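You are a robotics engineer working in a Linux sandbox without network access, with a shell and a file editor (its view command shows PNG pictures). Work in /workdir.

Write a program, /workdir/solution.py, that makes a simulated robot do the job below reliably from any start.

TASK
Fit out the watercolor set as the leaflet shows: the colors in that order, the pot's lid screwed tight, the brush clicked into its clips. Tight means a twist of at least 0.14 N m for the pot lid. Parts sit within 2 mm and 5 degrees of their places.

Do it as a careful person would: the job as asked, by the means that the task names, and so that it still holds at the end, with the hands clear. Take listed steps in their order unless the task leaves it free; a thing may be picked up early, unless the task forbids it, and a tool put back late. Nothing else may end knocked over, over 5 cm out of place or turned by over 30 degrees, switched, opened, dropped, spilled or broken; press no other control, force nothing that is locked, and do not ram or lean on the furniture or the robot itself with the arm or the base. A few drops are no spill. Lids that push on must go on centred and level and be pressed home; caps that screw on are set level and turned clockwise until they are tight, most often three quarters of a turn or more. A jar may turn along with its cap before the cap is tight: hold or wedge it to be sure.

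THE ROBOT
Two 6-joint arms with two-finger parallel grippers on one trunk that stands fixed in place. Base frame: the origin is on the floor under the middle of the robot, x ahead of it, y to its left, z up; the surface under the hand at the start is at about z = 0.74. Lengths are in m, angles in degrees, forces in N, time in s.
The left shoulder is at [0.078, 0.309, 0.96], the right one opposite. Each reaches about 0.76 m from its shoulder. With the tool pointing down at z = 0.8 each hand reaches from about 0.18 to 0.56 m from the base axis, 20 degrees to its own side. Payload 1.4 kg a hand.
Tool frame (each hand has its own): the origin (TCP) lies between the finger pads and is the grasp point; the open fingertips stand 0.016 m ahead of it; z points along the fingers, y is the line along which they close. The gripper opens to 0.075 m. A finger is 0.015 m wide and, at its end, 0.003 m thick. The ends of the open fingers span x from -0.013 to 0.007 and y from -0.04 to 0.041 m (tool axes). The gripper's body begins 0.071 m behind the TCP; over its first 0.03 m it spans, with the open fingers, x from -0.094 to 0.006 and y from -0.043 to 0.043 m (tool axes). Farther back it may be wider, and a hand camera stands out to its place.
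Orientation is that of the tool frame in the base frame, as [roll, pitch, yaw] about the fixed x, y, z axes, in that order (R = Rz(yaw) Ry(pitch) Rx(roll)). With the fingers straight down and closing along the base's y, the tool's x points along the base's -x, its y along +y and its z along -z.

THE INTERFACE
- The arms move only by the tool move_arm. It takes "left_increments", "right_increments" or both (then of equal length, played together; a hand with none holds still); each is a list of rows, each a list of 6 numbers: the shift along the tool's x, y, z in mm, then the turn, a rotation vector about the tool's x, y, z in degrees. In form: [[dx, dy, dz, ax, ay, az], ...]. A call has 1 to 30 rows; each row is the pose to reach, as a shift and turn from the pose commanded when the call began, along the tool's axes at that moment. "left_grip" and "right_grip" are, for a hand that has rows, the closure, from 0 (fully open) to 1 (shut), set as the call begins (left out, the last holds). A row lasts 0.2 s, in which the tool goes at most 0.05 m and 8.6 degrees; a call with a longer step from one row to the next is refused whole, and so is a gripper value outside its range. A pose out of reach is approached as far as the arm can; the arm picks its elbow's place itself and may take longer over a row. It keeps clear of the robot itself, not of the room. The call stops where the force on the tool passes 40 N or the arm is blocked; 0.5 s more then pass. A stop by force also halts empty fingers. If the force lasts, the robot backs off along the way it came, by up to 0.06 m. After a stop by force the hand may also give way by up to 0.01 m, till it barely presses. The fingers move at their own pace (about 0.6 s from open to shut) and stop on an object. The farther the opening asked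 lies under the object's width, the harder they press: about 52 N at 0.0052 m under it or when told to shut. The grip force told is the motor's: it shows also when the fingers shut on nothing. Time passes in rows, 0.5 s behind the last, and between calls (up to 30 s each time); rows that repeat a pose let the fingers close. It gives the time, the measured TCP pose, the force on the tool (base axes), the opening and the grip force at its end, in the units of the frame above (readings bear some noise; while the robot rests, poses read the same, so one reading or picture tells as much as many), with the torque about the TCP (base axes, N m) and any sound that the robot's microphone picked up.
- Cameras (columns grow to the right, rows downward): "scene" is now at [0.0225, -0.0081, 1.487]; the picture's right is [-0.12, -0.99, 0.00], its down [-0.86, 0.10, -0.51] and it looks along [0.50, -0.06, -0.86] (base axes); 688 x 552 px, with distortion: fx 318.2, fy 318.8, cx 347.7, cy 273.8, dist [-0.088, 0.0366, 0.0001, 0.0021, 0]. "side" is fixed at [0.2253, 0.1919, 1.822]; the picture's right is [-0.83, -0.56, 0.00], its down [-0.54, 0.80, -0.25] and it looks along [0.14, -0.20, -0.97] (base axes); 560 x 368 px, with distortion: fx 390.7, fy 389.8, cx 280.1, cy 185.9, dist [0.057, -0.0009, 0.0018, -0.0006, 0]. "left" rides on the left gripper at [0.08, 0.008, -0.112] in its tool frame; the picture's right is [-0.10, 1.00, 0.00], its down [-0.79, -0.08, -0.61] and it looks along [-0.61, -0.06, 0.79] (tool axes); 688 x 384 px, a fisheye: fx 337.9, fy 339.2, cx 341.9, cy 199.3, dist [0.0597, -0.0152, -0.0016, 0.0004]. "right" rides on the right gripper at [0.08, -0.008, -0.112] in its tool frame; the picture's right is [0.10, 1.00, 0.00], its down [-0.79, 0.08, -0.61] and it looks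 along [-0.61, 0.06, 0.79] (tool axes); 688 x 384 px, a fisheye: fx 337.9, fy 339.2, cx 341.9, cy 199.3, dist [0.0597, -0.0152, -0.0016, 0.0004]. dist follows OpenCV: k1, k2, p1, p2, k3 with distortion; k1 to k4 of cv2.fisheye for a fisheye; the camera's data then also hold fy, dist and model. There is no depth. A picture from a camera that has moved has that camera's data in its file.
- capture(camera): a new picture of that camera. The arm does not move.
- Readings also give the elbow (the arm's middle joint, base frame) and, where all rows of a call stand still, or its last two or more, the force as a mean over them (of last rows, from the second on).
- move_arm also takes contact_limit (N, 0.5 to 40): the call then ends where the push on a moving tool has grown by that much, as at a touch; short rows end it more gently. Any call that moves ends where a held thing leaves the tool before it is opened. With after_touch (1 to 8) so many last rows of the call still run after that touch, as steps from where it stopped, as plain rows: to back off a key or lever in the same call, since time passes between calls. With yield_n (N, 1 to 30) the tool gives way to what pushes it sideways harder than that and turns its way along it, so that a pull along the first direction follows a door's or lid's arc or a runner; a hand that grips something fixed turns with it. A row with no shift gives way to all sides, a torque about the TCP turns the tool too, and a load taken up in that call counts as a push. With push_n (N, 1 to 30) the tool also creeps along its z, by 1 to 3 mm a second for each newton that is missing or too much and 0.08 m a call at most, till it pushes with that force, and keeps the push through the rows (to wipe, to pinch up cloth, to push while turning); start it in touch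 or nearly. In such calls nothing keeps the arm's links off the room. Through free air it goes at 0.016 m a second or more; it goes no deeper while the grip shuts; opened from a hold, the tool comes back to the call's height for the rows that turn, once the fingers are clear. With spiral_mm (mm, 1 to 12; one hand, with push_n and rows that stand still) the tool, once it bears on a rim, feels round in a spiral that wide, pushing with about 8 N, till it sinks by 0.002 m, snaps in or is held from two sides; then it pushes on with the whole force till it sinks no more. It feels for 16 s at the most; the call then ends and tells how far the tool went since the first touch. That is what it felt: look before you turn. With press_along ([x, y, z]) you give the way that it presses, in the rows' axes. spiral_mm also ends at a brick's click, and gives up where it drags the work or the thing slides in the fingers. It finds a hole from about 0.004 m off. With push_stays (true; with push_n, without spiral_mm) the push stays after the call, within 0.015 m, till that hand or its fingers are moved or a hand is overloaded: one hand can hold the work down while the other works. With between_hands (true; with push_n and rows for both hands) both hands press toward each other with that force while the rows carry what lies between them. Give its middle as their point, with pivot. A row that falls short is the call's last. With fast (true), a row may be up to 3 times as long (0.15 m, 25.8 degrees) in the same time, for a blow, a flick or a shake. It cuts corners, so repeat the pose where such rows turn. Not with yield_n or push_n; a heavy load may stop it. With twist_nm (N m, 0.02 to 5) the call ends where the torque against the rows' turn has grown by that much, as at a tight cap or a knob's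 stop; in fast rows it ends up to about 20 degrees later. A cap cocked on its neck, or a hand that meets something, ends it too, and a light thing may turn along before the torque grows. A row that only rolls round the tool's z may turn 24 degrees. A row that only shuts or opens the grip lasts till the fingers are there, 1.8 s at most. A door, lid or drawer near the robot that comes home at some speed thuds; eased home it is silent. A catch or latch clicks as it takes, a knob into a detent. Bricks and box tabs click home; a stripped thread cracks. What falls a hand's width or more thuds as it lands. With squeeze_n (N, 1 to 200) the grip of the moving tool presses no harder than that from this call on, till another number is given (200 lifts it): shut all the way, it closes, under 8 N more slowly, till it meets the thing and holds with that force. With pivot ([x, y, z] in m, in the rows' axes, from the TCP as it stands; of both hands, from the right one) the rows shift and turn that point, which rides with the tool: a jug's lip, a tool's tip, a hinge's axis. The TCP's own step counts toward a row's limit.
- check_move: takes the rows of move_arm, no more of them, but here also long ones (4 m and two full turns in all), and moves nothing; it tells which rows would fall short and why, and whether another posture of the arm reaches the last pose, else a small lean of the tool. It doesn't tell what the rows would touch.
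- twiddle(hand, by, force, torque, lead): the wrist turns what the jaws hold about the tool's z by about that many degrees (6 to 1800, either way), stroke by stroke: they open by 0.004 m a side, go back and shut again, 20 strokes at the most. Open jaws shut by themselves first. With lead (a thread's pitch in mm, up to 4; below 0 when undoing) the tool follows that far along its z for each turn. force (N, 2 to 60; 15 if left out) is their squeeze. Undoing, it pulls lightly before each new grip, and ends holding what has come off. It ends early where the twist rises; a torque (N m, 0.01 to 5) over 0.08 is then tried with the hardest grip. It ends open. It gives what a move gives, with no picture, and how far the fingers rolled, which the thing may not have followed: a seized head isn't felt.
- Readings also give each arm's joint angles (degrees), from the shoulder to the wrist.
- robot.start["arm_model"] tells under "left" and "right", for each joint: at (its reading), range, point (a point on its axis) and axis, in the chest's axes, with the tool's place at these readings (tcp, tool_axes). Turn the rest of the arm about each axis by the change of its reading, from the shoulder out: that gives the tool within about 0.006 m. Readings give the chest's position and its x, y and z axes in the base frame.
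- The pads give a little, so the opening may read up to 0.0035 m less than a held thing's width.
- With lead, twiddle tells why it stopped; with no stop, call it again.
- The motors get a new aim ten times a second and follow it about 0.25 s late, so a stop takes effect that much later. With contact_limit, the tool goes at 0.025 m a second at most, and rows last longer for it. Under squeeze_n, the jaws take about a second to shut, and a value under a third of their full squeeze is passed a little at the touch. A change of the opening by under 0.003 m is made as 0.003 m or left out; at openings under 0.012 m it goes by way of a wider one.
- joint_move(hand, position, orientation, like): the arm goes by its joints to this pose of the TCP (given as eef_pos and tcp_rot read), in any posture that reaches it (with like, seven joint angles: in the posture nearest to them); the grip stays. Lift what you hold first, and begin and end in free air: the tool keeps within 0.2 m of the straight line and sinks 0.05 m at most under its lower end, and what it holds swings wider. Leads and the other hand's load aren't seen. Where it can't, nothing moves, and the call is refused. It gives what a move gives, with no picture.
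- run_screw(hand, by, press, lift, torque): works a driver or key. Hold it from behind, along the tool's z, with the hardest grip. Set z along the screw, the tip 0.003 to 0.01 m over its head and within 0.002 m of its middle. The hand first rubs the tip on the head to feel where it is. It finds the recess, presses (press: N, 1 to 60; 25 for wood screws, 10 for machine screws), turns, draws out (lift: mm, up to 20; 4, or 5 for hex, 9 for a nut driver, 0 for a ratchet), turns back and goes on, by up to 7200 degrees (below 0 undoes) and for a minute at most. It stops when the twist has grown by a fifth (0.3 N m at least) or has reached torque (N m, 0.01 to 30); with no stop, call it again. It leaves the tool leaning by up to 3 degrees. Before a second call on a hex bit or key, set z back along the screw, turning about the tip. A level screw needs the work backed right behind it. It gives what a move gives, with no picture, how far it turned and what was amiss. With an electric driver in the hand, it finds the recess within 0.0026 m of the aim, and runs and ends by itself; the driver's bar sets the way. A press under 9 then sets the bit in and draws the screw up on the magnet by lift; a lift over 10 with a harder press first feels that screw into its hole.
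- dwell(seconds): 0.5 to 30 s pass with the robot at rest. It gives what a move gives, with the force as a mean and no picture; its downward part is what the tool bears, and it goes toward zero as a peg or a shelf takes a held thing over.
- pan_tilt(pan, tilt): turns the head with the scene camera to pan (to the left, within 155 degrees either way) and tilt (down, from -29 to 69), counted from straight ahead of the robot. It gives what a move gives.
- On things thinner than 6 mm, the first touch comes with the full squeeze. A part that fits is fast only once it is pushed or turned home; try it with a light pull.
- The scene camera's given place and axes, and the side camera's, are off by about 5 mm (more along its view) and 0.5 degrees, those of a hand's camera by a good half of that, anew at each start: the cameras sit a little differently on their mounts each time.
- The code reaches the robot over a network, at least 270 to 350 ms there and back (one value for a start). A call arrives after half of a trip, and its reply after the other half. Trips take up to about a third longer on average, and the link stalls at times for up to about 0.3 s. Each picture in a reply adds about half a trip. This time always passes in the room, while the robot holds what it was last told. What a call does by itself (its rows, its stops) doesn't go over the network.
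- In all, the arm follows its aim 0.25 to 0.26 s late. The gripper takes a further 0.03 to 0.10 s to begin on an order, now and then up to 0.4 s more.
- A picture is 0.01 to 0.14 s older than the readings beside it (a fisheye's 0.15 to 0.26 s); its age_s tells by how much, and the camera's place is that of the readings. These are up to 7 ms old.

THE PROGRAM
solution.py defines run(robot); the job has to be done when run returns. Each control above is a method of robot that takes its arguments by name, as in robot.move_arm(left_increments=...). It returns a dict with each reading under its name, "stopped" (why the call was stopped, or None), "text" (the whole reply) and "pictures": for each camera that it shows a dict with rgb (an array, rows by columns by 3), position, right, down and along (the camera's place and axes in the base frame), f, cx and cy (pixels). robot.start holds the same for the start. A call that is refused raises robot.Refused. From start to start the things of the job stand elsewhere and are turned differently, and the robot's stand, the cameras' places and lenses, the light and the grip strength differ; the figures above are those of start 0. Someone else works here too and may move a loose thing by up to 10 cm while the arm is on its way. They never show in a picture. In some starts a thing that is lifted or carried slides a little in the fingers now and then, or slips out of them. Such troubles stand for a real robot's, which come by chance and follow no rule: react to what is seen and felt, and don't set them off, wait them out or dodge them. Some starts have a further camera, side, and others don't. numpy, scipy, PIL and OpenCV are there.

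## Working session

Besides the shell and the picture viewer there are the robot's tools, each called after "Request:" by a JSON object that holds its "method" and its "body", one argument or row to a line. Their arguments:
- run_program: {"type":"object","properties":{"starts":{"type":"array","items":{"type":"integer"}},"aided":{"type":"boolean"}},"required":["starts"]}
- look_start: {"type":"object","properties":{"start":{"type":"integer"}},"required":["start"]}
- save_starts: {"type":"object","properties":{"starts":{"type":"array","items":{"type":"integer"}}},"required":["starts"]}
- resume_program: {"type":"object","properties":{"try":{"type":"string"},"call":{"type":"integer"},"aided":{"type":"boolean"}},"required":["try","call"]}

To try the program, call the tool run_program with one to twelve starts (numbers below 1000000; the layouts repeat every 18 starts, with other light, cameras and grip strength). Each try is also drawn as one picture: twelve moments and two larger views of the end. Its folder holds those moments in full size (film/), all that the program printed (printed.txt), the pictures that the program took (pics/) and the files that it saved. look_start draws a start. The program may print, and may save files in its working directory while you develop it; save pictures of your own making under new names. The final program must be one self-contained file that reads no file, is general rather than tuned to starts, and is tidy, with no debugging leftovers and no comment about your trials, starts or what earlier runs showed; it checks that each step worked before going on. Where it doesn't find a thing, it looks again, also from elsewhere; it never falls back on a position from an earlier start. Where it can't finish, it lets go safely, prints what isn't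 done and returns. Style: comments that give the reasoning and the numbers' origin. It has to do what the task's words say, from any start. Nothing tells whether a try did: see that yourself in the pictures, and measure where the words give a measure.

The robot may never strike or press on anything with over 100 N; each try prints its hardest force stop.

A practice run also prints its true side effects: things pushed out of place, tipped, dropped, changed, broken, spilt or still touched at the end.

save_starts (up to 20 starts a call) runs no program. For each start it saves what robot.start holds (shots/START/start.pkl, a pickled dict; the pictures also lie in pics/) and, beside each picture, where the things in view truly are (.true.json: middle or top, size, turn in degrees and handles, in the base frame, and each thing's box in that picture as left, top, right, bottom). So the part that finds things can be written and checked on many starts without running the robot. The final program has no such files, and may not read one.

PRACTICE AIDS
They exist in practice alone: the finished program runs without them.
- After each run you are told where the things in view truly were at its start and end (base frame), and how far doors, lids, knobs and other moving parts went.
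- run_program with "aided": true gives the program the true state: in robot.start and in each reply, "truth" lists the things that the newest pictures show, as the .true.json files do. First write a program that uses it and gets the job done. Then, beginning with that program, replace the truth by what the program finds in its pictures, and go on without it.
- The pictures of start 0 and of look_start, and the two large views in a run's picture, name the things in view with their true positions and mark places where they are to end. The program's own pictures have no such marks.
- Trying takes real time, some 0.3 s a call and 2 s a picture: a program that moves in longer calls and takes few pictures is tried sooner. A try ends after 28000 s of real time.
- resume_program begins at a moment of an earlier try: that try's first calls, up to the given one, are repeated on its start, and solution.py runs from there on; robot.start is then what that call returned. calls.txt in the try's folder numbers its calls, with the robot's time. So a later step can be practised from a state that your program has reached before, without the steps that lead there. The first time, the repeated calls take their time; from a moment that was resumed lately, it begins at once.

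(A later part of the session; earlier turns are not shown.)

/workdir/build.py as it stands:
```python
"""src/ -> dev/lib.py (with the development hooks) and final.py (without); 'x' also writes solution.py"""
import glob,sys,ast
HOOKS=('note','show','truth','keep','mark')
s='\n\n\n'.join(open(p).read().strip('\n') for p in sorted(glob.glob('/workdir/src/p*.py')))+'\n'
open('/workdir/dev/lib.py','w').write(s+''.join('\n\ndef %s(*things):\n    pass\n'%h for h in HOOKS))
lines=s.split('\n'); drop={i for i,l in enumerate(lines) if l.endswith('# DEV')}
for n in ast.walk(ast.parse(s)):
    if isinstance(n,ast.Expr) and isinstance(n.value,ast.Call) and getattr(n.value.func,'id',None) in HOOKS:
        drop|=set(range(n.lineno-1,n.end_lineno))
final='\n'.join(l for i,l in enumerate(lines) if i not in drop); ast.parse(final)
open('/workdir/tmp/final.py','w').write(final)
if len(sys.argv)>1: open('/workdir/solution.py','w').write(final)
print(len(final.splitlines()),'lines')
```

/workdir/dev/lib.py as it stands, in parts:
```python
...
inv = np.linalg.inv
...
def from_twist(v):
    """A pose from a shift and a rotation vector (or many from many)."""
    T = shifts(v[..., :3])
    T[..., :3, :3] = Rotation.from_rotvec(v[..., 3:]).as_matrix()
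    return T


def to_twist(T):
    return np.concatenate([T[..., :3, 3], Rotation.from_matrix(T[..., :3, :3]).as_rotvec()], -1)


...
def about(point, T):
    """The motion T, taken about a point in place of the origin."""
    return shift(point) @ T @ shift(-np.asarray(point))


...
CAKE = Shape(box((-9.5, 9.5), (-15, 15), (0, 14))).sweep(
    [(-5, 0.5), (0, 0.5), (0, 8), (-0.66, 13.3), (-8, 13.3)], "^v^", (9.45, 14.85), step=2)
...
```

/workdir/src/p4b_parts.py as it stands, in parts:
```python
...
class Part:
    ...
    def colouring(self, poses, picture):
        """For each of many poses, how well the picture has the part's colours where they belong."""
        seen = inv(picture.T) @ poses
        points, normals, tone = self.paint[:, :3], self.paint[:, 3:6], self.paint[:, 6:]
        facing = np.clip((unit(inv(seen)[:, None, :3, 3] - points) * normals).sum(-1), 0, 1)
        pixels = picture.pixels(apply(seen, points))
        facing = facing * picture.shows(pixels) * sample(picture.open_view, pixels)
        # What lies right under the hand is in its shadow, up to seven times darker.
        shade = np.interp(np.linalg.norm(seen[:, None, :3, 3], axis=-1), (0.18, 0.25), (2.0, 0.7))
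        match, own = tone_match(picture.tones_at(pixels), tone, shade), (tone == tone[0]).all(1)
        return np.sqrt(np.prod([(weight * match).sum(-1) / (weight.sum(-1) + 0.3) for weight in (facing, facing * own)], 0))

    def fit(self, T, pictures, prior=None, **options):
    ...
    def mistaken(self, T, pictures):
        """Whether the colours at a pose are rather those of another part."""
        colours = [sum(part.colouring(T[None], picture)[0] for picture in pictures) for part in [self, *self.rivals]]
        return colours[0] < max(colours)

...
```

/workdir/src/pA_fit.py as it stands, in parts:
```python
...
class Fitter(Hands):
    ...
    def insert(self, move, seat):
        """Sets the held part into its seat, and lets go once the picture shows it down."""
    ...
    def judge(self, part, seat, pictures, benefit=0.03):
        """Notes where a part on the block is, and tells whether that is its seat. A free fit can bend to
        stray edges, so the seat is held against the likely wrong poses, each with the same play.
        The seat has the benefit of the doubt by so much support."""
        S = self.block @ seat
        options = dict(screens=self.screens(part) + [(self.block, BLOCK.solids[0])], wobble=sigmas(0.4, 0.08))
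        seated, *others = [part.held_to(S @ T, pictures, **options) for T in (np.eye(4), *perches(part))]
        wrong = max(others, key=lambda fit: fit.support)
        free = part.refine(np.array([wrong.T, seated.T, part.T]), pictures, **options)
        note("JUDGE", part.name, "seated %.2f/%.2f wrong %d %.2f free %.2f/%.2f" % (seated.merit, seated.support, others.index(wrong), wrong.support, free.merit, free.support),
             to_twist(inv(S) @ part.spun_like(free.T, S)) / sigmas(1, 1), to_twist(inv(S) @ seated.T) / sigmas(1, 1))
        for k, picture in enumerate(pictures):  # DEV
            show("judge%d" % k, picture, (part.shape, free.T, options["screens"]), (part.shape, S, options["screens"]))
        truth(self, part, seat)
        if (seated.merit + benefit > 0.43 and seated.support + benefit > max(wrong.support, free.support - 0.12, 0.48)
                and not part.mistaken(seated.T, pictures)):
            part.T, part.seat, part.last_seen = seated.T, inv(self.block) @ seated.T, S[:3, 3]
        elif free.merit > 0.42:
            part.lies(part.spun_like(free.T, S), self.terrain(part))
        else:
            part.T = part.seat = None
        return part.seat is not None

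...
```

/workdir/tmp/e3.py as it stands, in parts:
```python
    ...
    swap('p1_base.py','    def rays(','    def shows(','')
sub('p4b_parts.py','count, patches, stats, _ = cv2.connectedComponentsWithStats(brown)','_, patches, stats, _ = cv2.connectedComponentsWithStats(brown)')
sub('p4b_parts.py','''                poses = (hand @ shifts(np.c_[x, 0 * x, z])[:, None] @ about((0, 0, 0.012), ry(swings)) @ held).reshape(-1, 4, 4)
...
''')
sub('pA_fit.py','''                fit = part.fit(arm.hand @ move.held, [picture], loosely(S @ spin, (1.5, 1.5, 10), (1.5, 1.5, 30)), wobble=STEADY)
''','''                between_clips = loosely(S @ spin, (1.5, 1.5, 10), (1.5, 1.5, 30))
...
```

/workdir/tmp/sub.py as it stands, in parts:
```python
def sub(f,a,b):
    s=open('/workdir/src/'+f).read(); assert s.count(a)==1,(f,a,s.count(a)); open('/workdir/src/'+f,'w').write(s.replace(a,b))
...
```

```bash
cd /workdir && python - <<'E'
import sys; sys.path.insert(0,'tmp')
from sub import *
sub('p4b_parts.py','''        return np.sqrt(np.prod([(weight * match).sum(-1) / (weight.sum(-1) + 0.3) for weight in (facing, facing * own)], 0))
''','''        overall, own = [(weight * match).sum(-1) / (weight.sum(-1) + 0.3) for weight in (facing, facing * own)]
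        return np.sqrt(overall * np.maximum(own, 0.25 * self.face_down(poses)))

    def face_down(self, T):
        """Whether this is a cake that shows only its pan, and a strip of its colour in deep shadow."""
        return (self.shape is CAKE) & (T[..., 2, 2] < -0.8)
''')
sub('p4b_parts.py','''        return colours[0] < max(colours)''','''        return colours[0] < max(colours) and not self.face_down(T)''')
sub('pA_fit.py','''            part.T, part.seat, part.last_seen = seated.T, inv(self.block) @ seated.T, S[:3, 3]
''','''            # The seat leaves it play sideways; what the fit has in height and tilt is noise.
            play = to_twist(about(-seat[:3, 3], inv(self.block) @ seated.T @ inv(seat))) * (1, 1, 0, 0, 0, 1)
            part.seat = about(seat[:3, 3], from_twist(play)) @ seat
            part.T, part.last_seen = self.block @ part.seat, S[:3, 3]
''')
E
python build.py; cd dev; OMP_NUM_THREADS=1 python q6.py 2>&1 | cut -c1-200 | grep -v "^   all"; cd ..;  python dev/no.py 041_start217 'PLAN|TROUBLE|MARK|insert|set |TRUE clo|JUDGE clo|stopped|closed|bite|inspect' 560 860 | cut -c1-150 | grep -v twist | tail -75
```

```text
2640 lines
3 merit 0.47 0.56 support 0.74 [474.3 250.5 743.3] zz -1.00 mistaken False
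[517] locate green cake 0.5583284760948429 [474.3 250.6 747. ]
  locate [474.3 250.6 747. ] 1s
5 merit 0.49 0.49 support 0.82 [474.2 249.6 745. ] zz -1.00 mistaken False
[517] locate green cake 0 None
[517] locate green cake 0.4939252025008087 [474.2 249.6 747. ]
  locate [474.2 249.6 747. ] 11s
5 merit 0.43 0.54 support 0.71 [474.6 250.5 743.7] zz -1.00 mistaken False
[517] locate green cake 0 None
[517] locate green cake 0.5428817172953108 [474.7 250.3 747. ]
  locate [474.7 250.3 747. ] 11s
5 merit 0.48 0.56 support 0.75 [474.4 249.4 745.5] zz -1.00 mistaken False
[517] locate green cake 0 None
[517] locate green cake 0.5559043760137363 [474.3 249.4 747. ]
  locate [474.3 249.4 747. ] 10s
5 merit 0.44 0.55 support 0.74 [474.2 249.3 744.5] zz -1.00 mistaken False
[517] locate green cake 0.5391286356249033 [474.6 249.1 747. ]
  locate [474.6 249.1 747. ] 5s
[575] MARK run_down real 1921 clock 1301.0
[652] MARK closed pot real 2223 clock 1481.6
[652] MARK tighten real 2223 clock 1481.6
[657] inspect closed pot merit 0.63 0.70 [-0.7 -1. -1. 0.1 0.1 -0.] foot 751.4
[661] closed 41.8 of 43 [2.2 -2. -3. 0.3 0.2 -0.1]
[662] bite off -3.5 [0. -0.5 3.5]
[668] closed 41.8 of 43 [3. -0.7 -3.9 -0.1 0.4 0.]
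[669] bite off -4.7 [-0. -0.5 4.7]
[676] closed 41.8 of 43 [2.5 -0.8 -3.5 -0.2 0.2 -0.1]
[677] bite off -4.1 [0.2 -0.7 4.1]
[682] TROUBLE the fingers don't get hold of the closed pot
[682] MARK closed pot real 2282 clock 1537.4
[682] PLAN closed pot right w 38 lean 38 38 cost 3.1 last
[688] inspect closed pot merit 0.74 0.91 [0.6 0.1 1. 0. 0. -0.] foot 753.3
[694] closed 36.0 of 38 [-1.4 0.7 1.1 0.2 0.1 0.4]
[695] bite off 1.8 [0.3 -1.4 -1.8]
[696] insert (-1, -1) 1
[701] set [-1.9 -0.2 7.3] tilt 1
[701] TRUE closed pot [-1.5 0.4 4.7] tilt 1 yaw 62.0 [0.75, 0.80]
[702] insert (-1, -1) 1
[707] set [-2.7 -1.2 7.8] tilt 2
[707] TRUE closed pot [-2.5 -0.7 5.7] tilt 2 yaw 63.0 [0.75, 0.80]
[708] insert (-1, -1) 1
[713] set [-0.4 0.2 6.6] tilt 2
[713] TRUE closed pot [0.5 0.4 3.7] tilt 1 yaw 63.0 [0.75, 0.80]
[714] insert (-1, -1) 1
[719] set [-1.2 0.3 7.1] tilt 2
[719] TRUE closed pot [-0.5 0.4 4.7] tilt 1 yaw 63.0 [0.75, 0.80]
[720] TROUBLE the closed pot doesn't go in
[728] PLAN closed pot right w 43 lean 24 24 cost 3.2 last
[732] inspect closed pot merit 0.78 0.74 [0.8 -1.3 -1. 0. -0. 0.] foot 739.4
[735] closed 41.7 of 43 [-1. 0.1 -0.2 0.1 -0.1 0.3]
[736] bite off -0.5 [0.7 0.5 0.5]
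[737] insert (-1, -1) 1
[742] set [-3.5 1.8 5.] tilt 1
[742] TRUE closed pot [-3.5 0.3 5.7] tilt 1 yaw 74.0 [0.75, 0.80]
[743] insert (1, -1) 1
[748] set [4. 2.3 5.4] tilt 1
[748] TRUE closed pot [4.5 0.6 5.7] tilt 1 yaw 73.0 [0.75, 0.80]
[749] insert (-1, -1) 1
[754] set [-2.9 -1.1 5.5] tilt 1
[754] TRUE closed pot [-2.4 -2.7 5.7] tilt 1 yaw 74.0 [0.75, 0.80]
[755] insert (1, -1) 1
[760] set [3.9 1.7 5.5] tilt 1
[760] TRUE closed pot [4.5 0.6 5.7] tilt 1 yaw 74.0 [0.75, 0.80]
[761] TROUBLE the closed pot doesn't go in
[767] PLAN closed pot right w 43 lean 20 20 cost 3.8 last
[771] inspect closed pot merit 0.72 0.66 [-0.4 -0.1 -2.7 0. 0. 0.] foot 737.3
[774] closed 41.8 of 43 [-0.4 1. -0.7 -0.1 -0. -0.1]
[775] bite off -0.4 [0.1 -0.6 0.4]
[776] insert (-1, -1) 1
[783] set [-0.4 -0.4 -1.2] tilt 1
[783] TRUE closed pot [0.5 -0.6 0.7] tilt 1 yaw 84.0 [0.75, 0.8]
[790] JUDGE closed pot seated 0.70/0.76 wrong 4 0.45 free 0.68/0.76 [0.1 0.6 -0.1 -0.2 0.2 0.] [0.1 0.7 -0.1 -0.1 0.1 -2.]
[790] TRUE closed pot [0.6 -1.6 0.7] tilt 0 yaw 87.0 [0.75, 0.79]
[790] MARK tighten real 2670 clock 1786.5
[794] inspect closed pot merit 0.69 0.76 [-1.4 0.2 0.3 0.1 -0.1 -0.] foot 752.5
[797] closed 42.0 of 43 [2.5 -0.4 1.9 0.1 0. 0.2]
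[798] bite off 4.5 [-1.3 0.6 -4.5]
[803] closed 41.8 of 43 [2.5 -0.9 0.9 -0.1 0. -0.1]
[804] bite off 1.7 [-0.9 0.7 -1.7]
[817] foot closed 0.03 0.04 idle 0.01
[830] insert (1, 1) 1
[835] set [-0.2 1.1 -0.1] tilt 0
[835] TRUE closed pot [0.5 -0.6 0.7] tilt 1 yaw -75.0 [0.75, 0.79]
[842] JUDGE closed pot seated 0.68/0.76 wrong 4 0.49 free 0.67/0.76 [-0.3 1.8 0.1 0.3 -0.1 -0.] [-0.2 1.6 0.2 0.2 -0. -2.]
[842] TRUE closed pot [0.5 -0.6 0.7] tilt 0 yaw -75.0 [0.75, 0.79]
[842] MARK closed pot real 2805 clock 1887.8
[842] MARK dish real 2805 clock 1887.8
[842] PLAN dish right w 48 lean 10 10 cost 0.1 last
[846] inspect dish merit 0.57 0.58 [-0. -0.5 -1.1 0. -0. -0.] foot 747.3
[849] closed 46.6 of 48 [0.7 1.5 0.9 -0.4 0. 0.]
[850] bite off 1.1 [-0.3 -1.3 -1.1]
[851] insert (-1, -1) 1
[856] set [-0.7 -0.2 1.2] tilt 1
```

```bash
cd /workdir && python build.py && python dev/lint.py && wc -l src/*.py tmp/final.py && cat src/pB_job.py
```

```text
2640 lines
named once: []
attributes never read: set()
long: []
   252 src/p1_base.py
   273 src/p2_shape.py
    84 src/p3_models.py
    56 src/p3b_grasps.py
    76 src/p4_find.py
   337 src/p4b_parts.py
    74 src/p5_kin.py
   241 src/p6_arm.py
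   141 src/p7_terrain.py
   169 src/p7b_plan.py
   261 src/p8_bench.py
   203 src/p9_hands.py
   307 src/pA_fit.py
   194 src/pB_job.py
  2640 tmp/final.py
  5308 total
# ----------------------------------------------------------------------------
# The job
# ----------------------------------------------------------------------------

class Job(Fitter):
    PATIENCE = 7000     # seconds after which nothing more is tried: some 500 for each part

    def __init__(self, robot):
        super().__init__(robot)
        self.racks = [make_rack(), make_rack()]
        self.rows = [[make_cake(*colour) for colour in row.items()] for row in (WARM, COOL)]
        self.pot, self.lid, self.jar, self.dish, self.brush = make_pot(), make_lid(), make_jar(), make_dish(), make_brush()
        self.parts = [*self.racks, *self.rows[0], *self.rows[1], self.pot, self.lid, self.dish, self.brush]
        for cake in self.rows[0] + self.rows[1]:
            cake.rivals = [other for other in self.rows[0] + self.rows[1] if other is not cake]
        self.tight = self.clicked = False

    def plan(self, part, goal):
        """The next transfer toward the goal: straight there if that is easy, else by way of a free spot."""
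        terrain, stops, move = self.terrain(part), NO_POSES, None
        if np.isinf(efforts(self.arms, part, part.grasps, part.T[None], terrain, False).min()):
            return None
        fitting = self.fitting_costs(part, goal, terrain)
        for ways, count, easy in ((part.resting, 0, 5), (part.lying[0][0], 60, np.inf), (part.resting, 150, np.inf)):
            stops = np.concatenate([stops, free_places(part, ways, terrain, self.top, count)]) if count else stops
            move = first_transfer(self.arms, part, part.grasps, stops, goal, terrain, fitting)
            if move is not None and move.cost < easy:
                break
        return move

    def attempt(self, step, done, count, part):
        """Repeats a step on a part till it is done, making ready anew after any trouble."""
        for _ in range(count):
            if done() or max(arm.clock for arm in self.arms) > self.PATIENCE:
                break
            try:
                self.recover()
                step()
            except SETBACKS as trouble:
                part.setbacks += 1
                print("Setback:", trouble)
                note("TROUBLE", trouble)
        return done()

    def advance(self, part, goal):
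        """Brings a part a step nearer to a goal. On the last step it is left in the hand, and the
        transfer is returned."""
        if part.T is None:
            self.find(part)
        move = self.plan(part, goal)
        if move is None:
            return None if part.shape in (CAKE, RACK) and self.snatch(part) else self.drag(part)
        note("PLAN", part.name, move.arm.name, "w %.0f lean %.0f %.0f cost %.1f" % (move.grasp.width / MM, angle_between((move.start @ move.grasp.hand)[:3, 2], -UP),
             angle_between((move.end @ move.grasp.hand)[:3, 2], -UP), move.cost), "last" if move.last else move.end[:3, 3] / MM)
        self.take(move)
        return move if move.last else self.lay(move)

    def intruder(self, part, goal):
        """A loose part that lies where another is to go."""
        for other in self.parts:
            if other is not part and other.T is not None and other.seat is None:
                if Terrain().add(other.T, other.shape.solids).under(apply(goal, footprint(part)), 0).max() > goal[2, 3]:
                    return other

    def install(self, part, seat, base=None):
        """Gets a part into its seat (block's frame), as long as the part that bears the seat is in its own."""
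        def step():
            other = self.intruder(part, self.block @ seat)
            if other is not None:
                move = self.advance(other, free_places(other, other.resting, self.terrain(), self.top, 1)[0])
                return move and self.lay(move)
            move = self.advance(part, self.block @ seat)
            if move is not None:
                (self.clip if part is self.brush else self.insert)(move, seat)
                if not self.check(part, seat, move.arm):
                    raise Trouble("the %s doesn't sit right" % part.name)

        mark(self, part.name)
        self.attempt(step, lambda: part.seat is not None or base is not None and base.seat is None, 16, part)
        return part.seat is not None and (base is None or base.seat is not None)

    def screw_on(self, seat):
        """Puts the pot in its seat, the lid on the pot, and runs the lid down its thread."""
        pot, lid = self.pot, self.lid

        def down():
            return lid.seat is not None and lid.seat[2, 3] < (BLOCK_FLOOR + LID_DOWN + 2) * MM

        for force in (12, 16, 20):
            if not (self.install(pot, seat) and self.install(lid, raised(pot.seat, LID_SET * MM), pot)):
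                continue
            mark(self, "run_down")
            self.attempt(lambda: self.run_down(lid, force), lambda: lid.seat is None or down(), 2, lid)
            if down():
                self.parts = [self.jar if part is pot else part for part in self.parts if part is not lid]
                self.jar.T, self.jar.seat = pot.T, pot.seat
                return

    def close_pot(self, seat):
        """Leaves the pot in its seat with its lid screwed tight."""
        jar = self.jar

        def step():
            if self.install(jar, seat):
                mark(self, "tighten")
                move = first_transfer(self.arms, jar, JAR_LEANING_GRASPS, NO_POSES, jar.T, self.terrain(jar))
                if move is None:
                    raise Trouble("no hand can lift the pot by its lid")
                self.take(move)
                try:
                    self.tighten(move)
                except Trouble as trouble:
                    if move.arm.astray or self.helper is not None:
                        raise
                    print("Setback:", trouble)
                    note("TROUBLE", trouble)
                self.insert(move, seat)
                self.check(jar, seat, move.arm)

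        if jar not in self.parts:
            self.screw_on(seat)
        if jar in self.parts:
            self.attempt(step, lambda: self.tight, 4, jar)
            self.install(jar, seat)

    def fit_out(self):
        """The leaflet's steps: racks, warm cakes, cool cakes, pot, lid, dish, brush. What is done is passed over."""
        def hollow(centre):
            return shift(np.r_[centre, BLOCK_FLOOR] * MM)

        # Either rack fits either pocket.
        for rack, centre in zip(self.racks, POCKETS):
            self.install(rack, hollow(centre))
        for rack, row in zip(self.racks, self.rows):
            # The second pass is for a cake that its neighbour has unseated.
            for cake, x in 2 * list(zip(row, CELLS)):
                if rack.seat is not None:
                    self.install(cake, rack.seat @ shift(x * MM, 0, RACK_FLOOR * MM))
        self.close_pot(hollow(POT_RECESS))
        self.install(self.dish, hollow(DISH_RECESS))
        if not self.clicked:
            self.brush.seat = None
        self.install(self.brush, shift(np.array(BRUSH_PLACE) * MM) @ ry(-90))

    def review(self):
        """Looks the whole set over once more. A cake that sits right shows that its rack does."""
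        self.recover()
        mark(self, "review")
        seated = [part for part in self.parts if part.seat is not None and part not in self.racks]
        spots = np.array([self.block[:3, 3]] + [part.centre for part in seated])
        arm = min(self.arms, key=lambda arm: np.linalg.norm(self.block[:3, 3] - arm.kin.foot))
        pictures = [self.set_by_block(picture) for picture in self.survey(arm, spots, 4)]
        for part in seated:
            T, seat = part.T, part.seat
            best = sorted(pictures, key=lambda picture: picture.worth(part.centre[None])[0])[-3:]
            if not self.judge(part, seat, best, 0.15):
                # Heights show poorly from afar, so a doubt is settled from close by.
                part.T, part.seat = T, seat
                self.judge(part, seat, self.two_views(arm, apply(seat, part.middle)), 0.1)

    def undone(self):
        """What is left of the job."""
        left = ["the %s isn't in its place" % part.name for part in self.parts if part.seat is None]
        return left + ["the lid isn't tight"] * (not self.tight) + ["the brush hasn't clicked in"] * (not self.clicked)

    def finish(self):
        """Sets down whatever is held, and takes the hands away."""
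        for _ in range(4):
            try:
                self.recover()
                return self.park()
            except SETBACKS as trouble:
                print("Setback:", trouble)


def run(robot):
    job = Job(robot)
    try:
        job.explore()
        for _ in range(3):
            job.fit_out()
            try:
                job.review()
            except SETBACKS as trouble:
                print("Setback:", trouble)
                note("TROUBLE", trouble)
                continue
            if not job.undone():
                break
    except SETBACKS as trouble:
        print("Stopped:", trouble)
    finally:
        job.finish()
    print("Not done: " + "; ".join(job.undone()) if job.undone() else "The set is fitted out.")
```

```bash
cd /workdir && cat src/p9_hands.py
```

```text
# ----------------------------------------------------------------------------
# Handling the parts
# ----------------------------------------------------------------------------

STANDOFF = 0.085    # from this far back the second hand comes to a part that the first holds


class Hands(Bench):
    def inspect(self, part, arm, hand, opening, leeway=1):
        """Brings the hand to a pose over the part, and returns the part's pose as it shows from there and
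        from beside. If it isn't about where it was thought to be, the caller's plan is void."""
        terrain, pictures = self.terrain(), []
        for view in (self.beside(arm, hand, part, opening, terrain), hand):
            self.travel(arm, view, terrain, opening=opening)
            pictures.append(arm.look())
        ground, screens = self.terrain(part), self.screens(part) + [(self.block, BLOCK.solids[0])]

        def fit_near(T):
            return part.levelled(part.refine(T[None], pictures, screens=screens), pictures, ground, screens=screens)

        fit = fit_near(part.T)
        if fit.merit < 0.55:
            found = part.search(part.centre, pictures, ground, screens=screens)
            fit = max(fit, part.levelled(found, pictures, ground, screens=screens), key=lambda f: f.merit)
        fit = max([fit] + [fit_near(fit.T @ flip) for flip in part.flips], key=lambda f: f.support)
        T = part.squared(part.spun_like(fit.T, part.T))
        moved = to_twist(shift(-part.middle) @ inv(part.T) @ T @ shift(part.middle))
        note("inspect", part.name, "merit %.2f %.2f" % (fit.merit, fit.last_support), moved / sigmas(1, 1),
             "foot %.1f" % (apply(T, part.corners)[:, 2].min() / MM))
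        show("aside", pictures[0], (part.shape, fit.T, screens))
        show("over", pictures[1], (part.shape, fit.T, screens))
        if fit.merit < 0.36 or fit.last_support < 0.38 or part.mistaken(fit.T, pictures):
            part.missed()
            raise Trouble("the %s isn't where it was" % part.name)
        part.lies(T, ground)
        if np.linalg.norm(moved[:3]) > leeway * 10 * MM or np.linalg.norm(moved[3:]) > leeway * rad(12):
            raise Trouble("the %s lies otherwise than was thought" % part.name)
        return T

    def in_hand(self, move):
        """Looks how the part sits in the fingers. Returns the picture and whether the part shows in it."""
        part, arm = move.part, move.arm
        picture = arm.look()
        fit = part.between_pads(arm.hand, move.held, picture)
        note("in hand %.2f %.2f" % (fit.merit, fit.support), to_twist(inv(arm.hand) @ fit.T @ inv(move.held)) / sigmas(1, 1))
        show("held", picture, (part.shape, fit.T))
        shown = fit.support > 0.33 and abs(arm.opening - move.grasp.width + MM) < 3.5 * MM
        if shown:
            move.held = part.spun_like(inv(arm.hand) @ fit.T, move.held)
        return picture, shown

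    def take(self, move):
        """Picks a part up, and grips it anew if the fingers have come too deep or not deep enough."""
        part, arm, grasp = move.part, move.arm, move.grasp
        spin, way = inv(part.T) @ move.start, approach(move.start @ grasp.hand)
        over = shift(way * (grasp.bite + 0.022)) @ move.start @ grasp.hand
        hand = self.inspect(part, arm, over, grasp.wide) @ spin @ grasp.hand
        for _ in range(3):
            arm.settle(hand, way, min(2.5 * MM, (grasp.wide - grasp.width) / 3), 1.5 * MM)
            arm.grip(0.0, squeeze_n=part.squeeze)
            note("closed %.1f of %.0f" % (arm.opening / MM, grasp.width / MM), to_twist(inv(hand) @ arm.hand) / sigmas(1, 1))
            if abs(arm.opening - grasp.width + MM) > 3.5 * MM:
                break
            # The pads square the part up and centre it; only its place between them is as the hand came to it.
            move.held = from_twist(to_twist(inv(arm.hand) @ hand) * (1, 0, 1, 0, 1, 0)) @ inv(grasp.hand)
            if not self.in_hand(move)[1]:
                break
            hand = arm.hand @ move.held @ grasp.hand
            miss = apply(arm.hand, (0, 0, 0.012)) - apply(hand, (0, 0, 0.012))
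            note("bite off %.1f" % (-miss @ way / MM), miss / MM)
            if -max(2.5 * MM, grasp.bite / 4) < miss @ way < max(3.5 * MM, grasp.bite / 4) and np.linalg.norm(miss) < 7 * MM:
                self.load, part.T, part.failed = move, None, []
                return arm.lift(0.015, way)
            arm.grip(grasp.wide)
        part.failed.append((arm, grasp))
        arm.grip(grasp.wide)
        arm.lift(grasp.bite + 0.022, way)
        raise Trouble("the fingers don't get hold of the %s" % part.name)

    def carry(self, move, T, straight=False):
        """Brings the held part to a pose. Returns a picture from there."""
        if straight:
            move.arm.glide(T @ inv(move.held))
        else:
            self.travel(move.arm, T @ inv(move.held), self.terrain())
        picture, shown = self.in_hand(move)
        if not shown:
            raise Trouble("the %s doesn't sit in the fingers" % move.part.name)
        return picture

    def block_under(self, move, picture):
        """The block's pose in a picture with the held part before it."""
        T = move.arm.hand @ move.held
        return self.sight(picture, self.screens() + [(T, solid) for solid in move.part.shape.solids])

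    def let_go(self, move):
        arm = move.arm
        move.part.lies(arm.hand @ move.held, self.terrain())
        arm.grip(move.grasp.loose)
        self.load = None
        arm.lift(move.grasp.bite + 0.022, approach(arm.hand))

    def lay(self, move):
        """Sets the held part down on the table, 4 mm deeper than that is thought to be."""
        arm = move.arm
        self.travel(arm, raised(move.end, 0.02) @ inv(move.held), self.terrain())
        self.in_hand(move)
        arm.glide(raised(move.end, -4 * MM) @ inv(move.held), step=3 * MM)
        move.part.stops += 1
        self.let_go(move)

    def put_aside(self, move):
        """Sets the held part down on a free spot nearby: flat if the arm can, else tilted as it is held."""
        part, arm, terrain, grasp = move.part, move.arm, self.terrain(), copy(move.grasp)
        grasp.hand = inv(move.held)
        for ways in (part.resting, spun(pose((arm.hand @ move.held)[:3, :3])[None], 30)):
            places = free_places(part, ways, terrain, self.top, 400)
            costs = efforts([arm], part, [grasp], places, terrain, True)[0, 0]
            costs += 5 * np.linalg.norm((places - arm.hand)[:, None, :3, 3], axis=-1)
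            costs += 5 * (np.abs(places[:, None, 2, 2] - part.resting[0, 2, 2]) > 0.5)
            costs += part.setbacks * self.chance.random((len(places), 1))
            if np.isfinite(costs).any():
                i, k = np.unravel_index(costs.argmin(), costs.shape)
                move.end = places[i] @ part.symmetries[k]
                return self.lay(move)
        raise Trouble("there is no room for the %s" % part.name)

    def snatch(self, part):
        """Moves a cake or a rack that no regular grasp reaches to a better place. Returns whether there is a way to."""
        opening = 0.022 if part.shape is RACK else 0.05
        ways = [(*snatching(arm, part, opening, self.terrain(part)), arm) for arm in self.arms]
        cost, hand, arm = min(ways, key=lambda way: way[0])
        if np.isinf(cost):
            return False
        planned = part.centre
        T = self.inspect(part, arm, raised(hand, 0.035), opening)
        hand = shift(apply(T, part.middle) - planned) @ hand
        arm.settle(hand, UP, 3 * MM, 2 * MM)
        arm.grip(0.0, squeeze_n=part.squeeze)
        note("snatch", arm.name, cost, arm.opening, np.degrees(arm.q))
        if arm.opening < 2.5 * MM:      # a rack's wall reads 4 mm
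            arm.grip(opening)
            arm.lift(0.035)
            raise Trouble("the fingers don't get hold of the %s" % part.name)
        # The pads have turned it square and centred it. Their opening tells which of a cake's sides they hold.
        held, rack = inv(arm.hand) @ T, part.shape is RACK
        axis = held[:3, 0 if rack else np.abs(np.ptp(part.corners, axis=0) - arm.opening).argmin()]
        middles = apply(held, part.middle + grid(WALLS if rack else [0], [0], [0]) * MM)
        pinched = middles[np.abs(middles[:, 1]).argmin()]
        held = shift(0, -pinched[1], 0) @ about(pinched, aligning(axis * np.sign(axis[1]), (0, 1, 0))) @ held
        move = Transfer(part, arm, Grasp(inv(held), arm.opening / MM, 11, (7, 6), 0), T, None, False, cost)
        self.load, part.T = move, None
        arm.lift(0.02)
        self.put_aside(move)
        return True

    def drag(self, part):
        """Draws a part that no grasp reaches nearer, with the shut fingertips pressed on it."""
        terrain = self.terrain(part)
        levers = np.outer(CELLS if part.shape is RACK else [0], part.T[:3, 0]) * MM
        ways, costs = pulls(self.arms, part, terrain, self.top)
        options = [(*drawing(arm, part, lever, ways, costs, terrain), arm) for arm in self.arms for lever in levers]
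        cost, hand, way, arm = min(options, key=lambda option: option[0])
        if np.isinf(cost):
            part.missed()
            raise Trouble("the %s is out of reach" % part.name)
        planned, height = part.centre, np.ptp(apply(part.T, part.corners)[:, 2])
        T = self.inspect(part, arm, raised(hand, height + 0.02), 0.0)
        hand = shift(apply(T, part.middle) - planned) @ raised(hand, height - 7 * MM)
        note("drag", arm.name, way / MM, np.degrees(arm.joints_for(hand)))
        arm.settle(raised(hand, 7 * MM), UP, 3 * MM, 3 * MM)
        arm.press([hand], 4)
        arm.press([shift(share * (way + PULL_SLACK * unit(way))) @ hand for share in np.linspace(0.05, 1, 8)], 4)
        note("pulled", (arm.hand - hand)[:3, 3] / MM, arm.reply[arm.name + "_force"])
        part.lies(shift(way) @ T, terrain)
        part.last_seen = part.centre - way / 2
        arm.lift(0.035)
        self.inspect(part, arm, arm.hand, 0.0, leeway=np.inf)

    def withdraw(self, arm):
        """Takes the arm that has lent a hand back to its rest."""
        arm.grip(0.075)
        arm.lift(STANDOFF, -arm.hand[:3, 2])
        arm.swing(route(arm, self.rest_pose(arm), self.unexplored()))
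        arm.restart(arm.q)
        self.helper = None

    def recover(self):
        """Makes ready for a new attempt: the hands empty and clear, their aims and the block's place known."""
        arm, move = self.busy, self.load
        if self.helper is not None:
            self.withdraw(self.helper)
        if move is not None and arm.opening < move.grasp.width - 5 * MM:
            move.part.last_seen, self.load = arm.hand[:3, 3], None
        if arm is not None and arm.astray:
            if self.load is None and arm.opening > 5 * MM:
                arm.send([arm.aim], arm.opening + 8 * MM)
            arm.lift(0.035)
            arm.restart(arm.q)
        if self.block_lost:
            self.find_block()
        if self.load is not None:
            self.put_aside(move)
```

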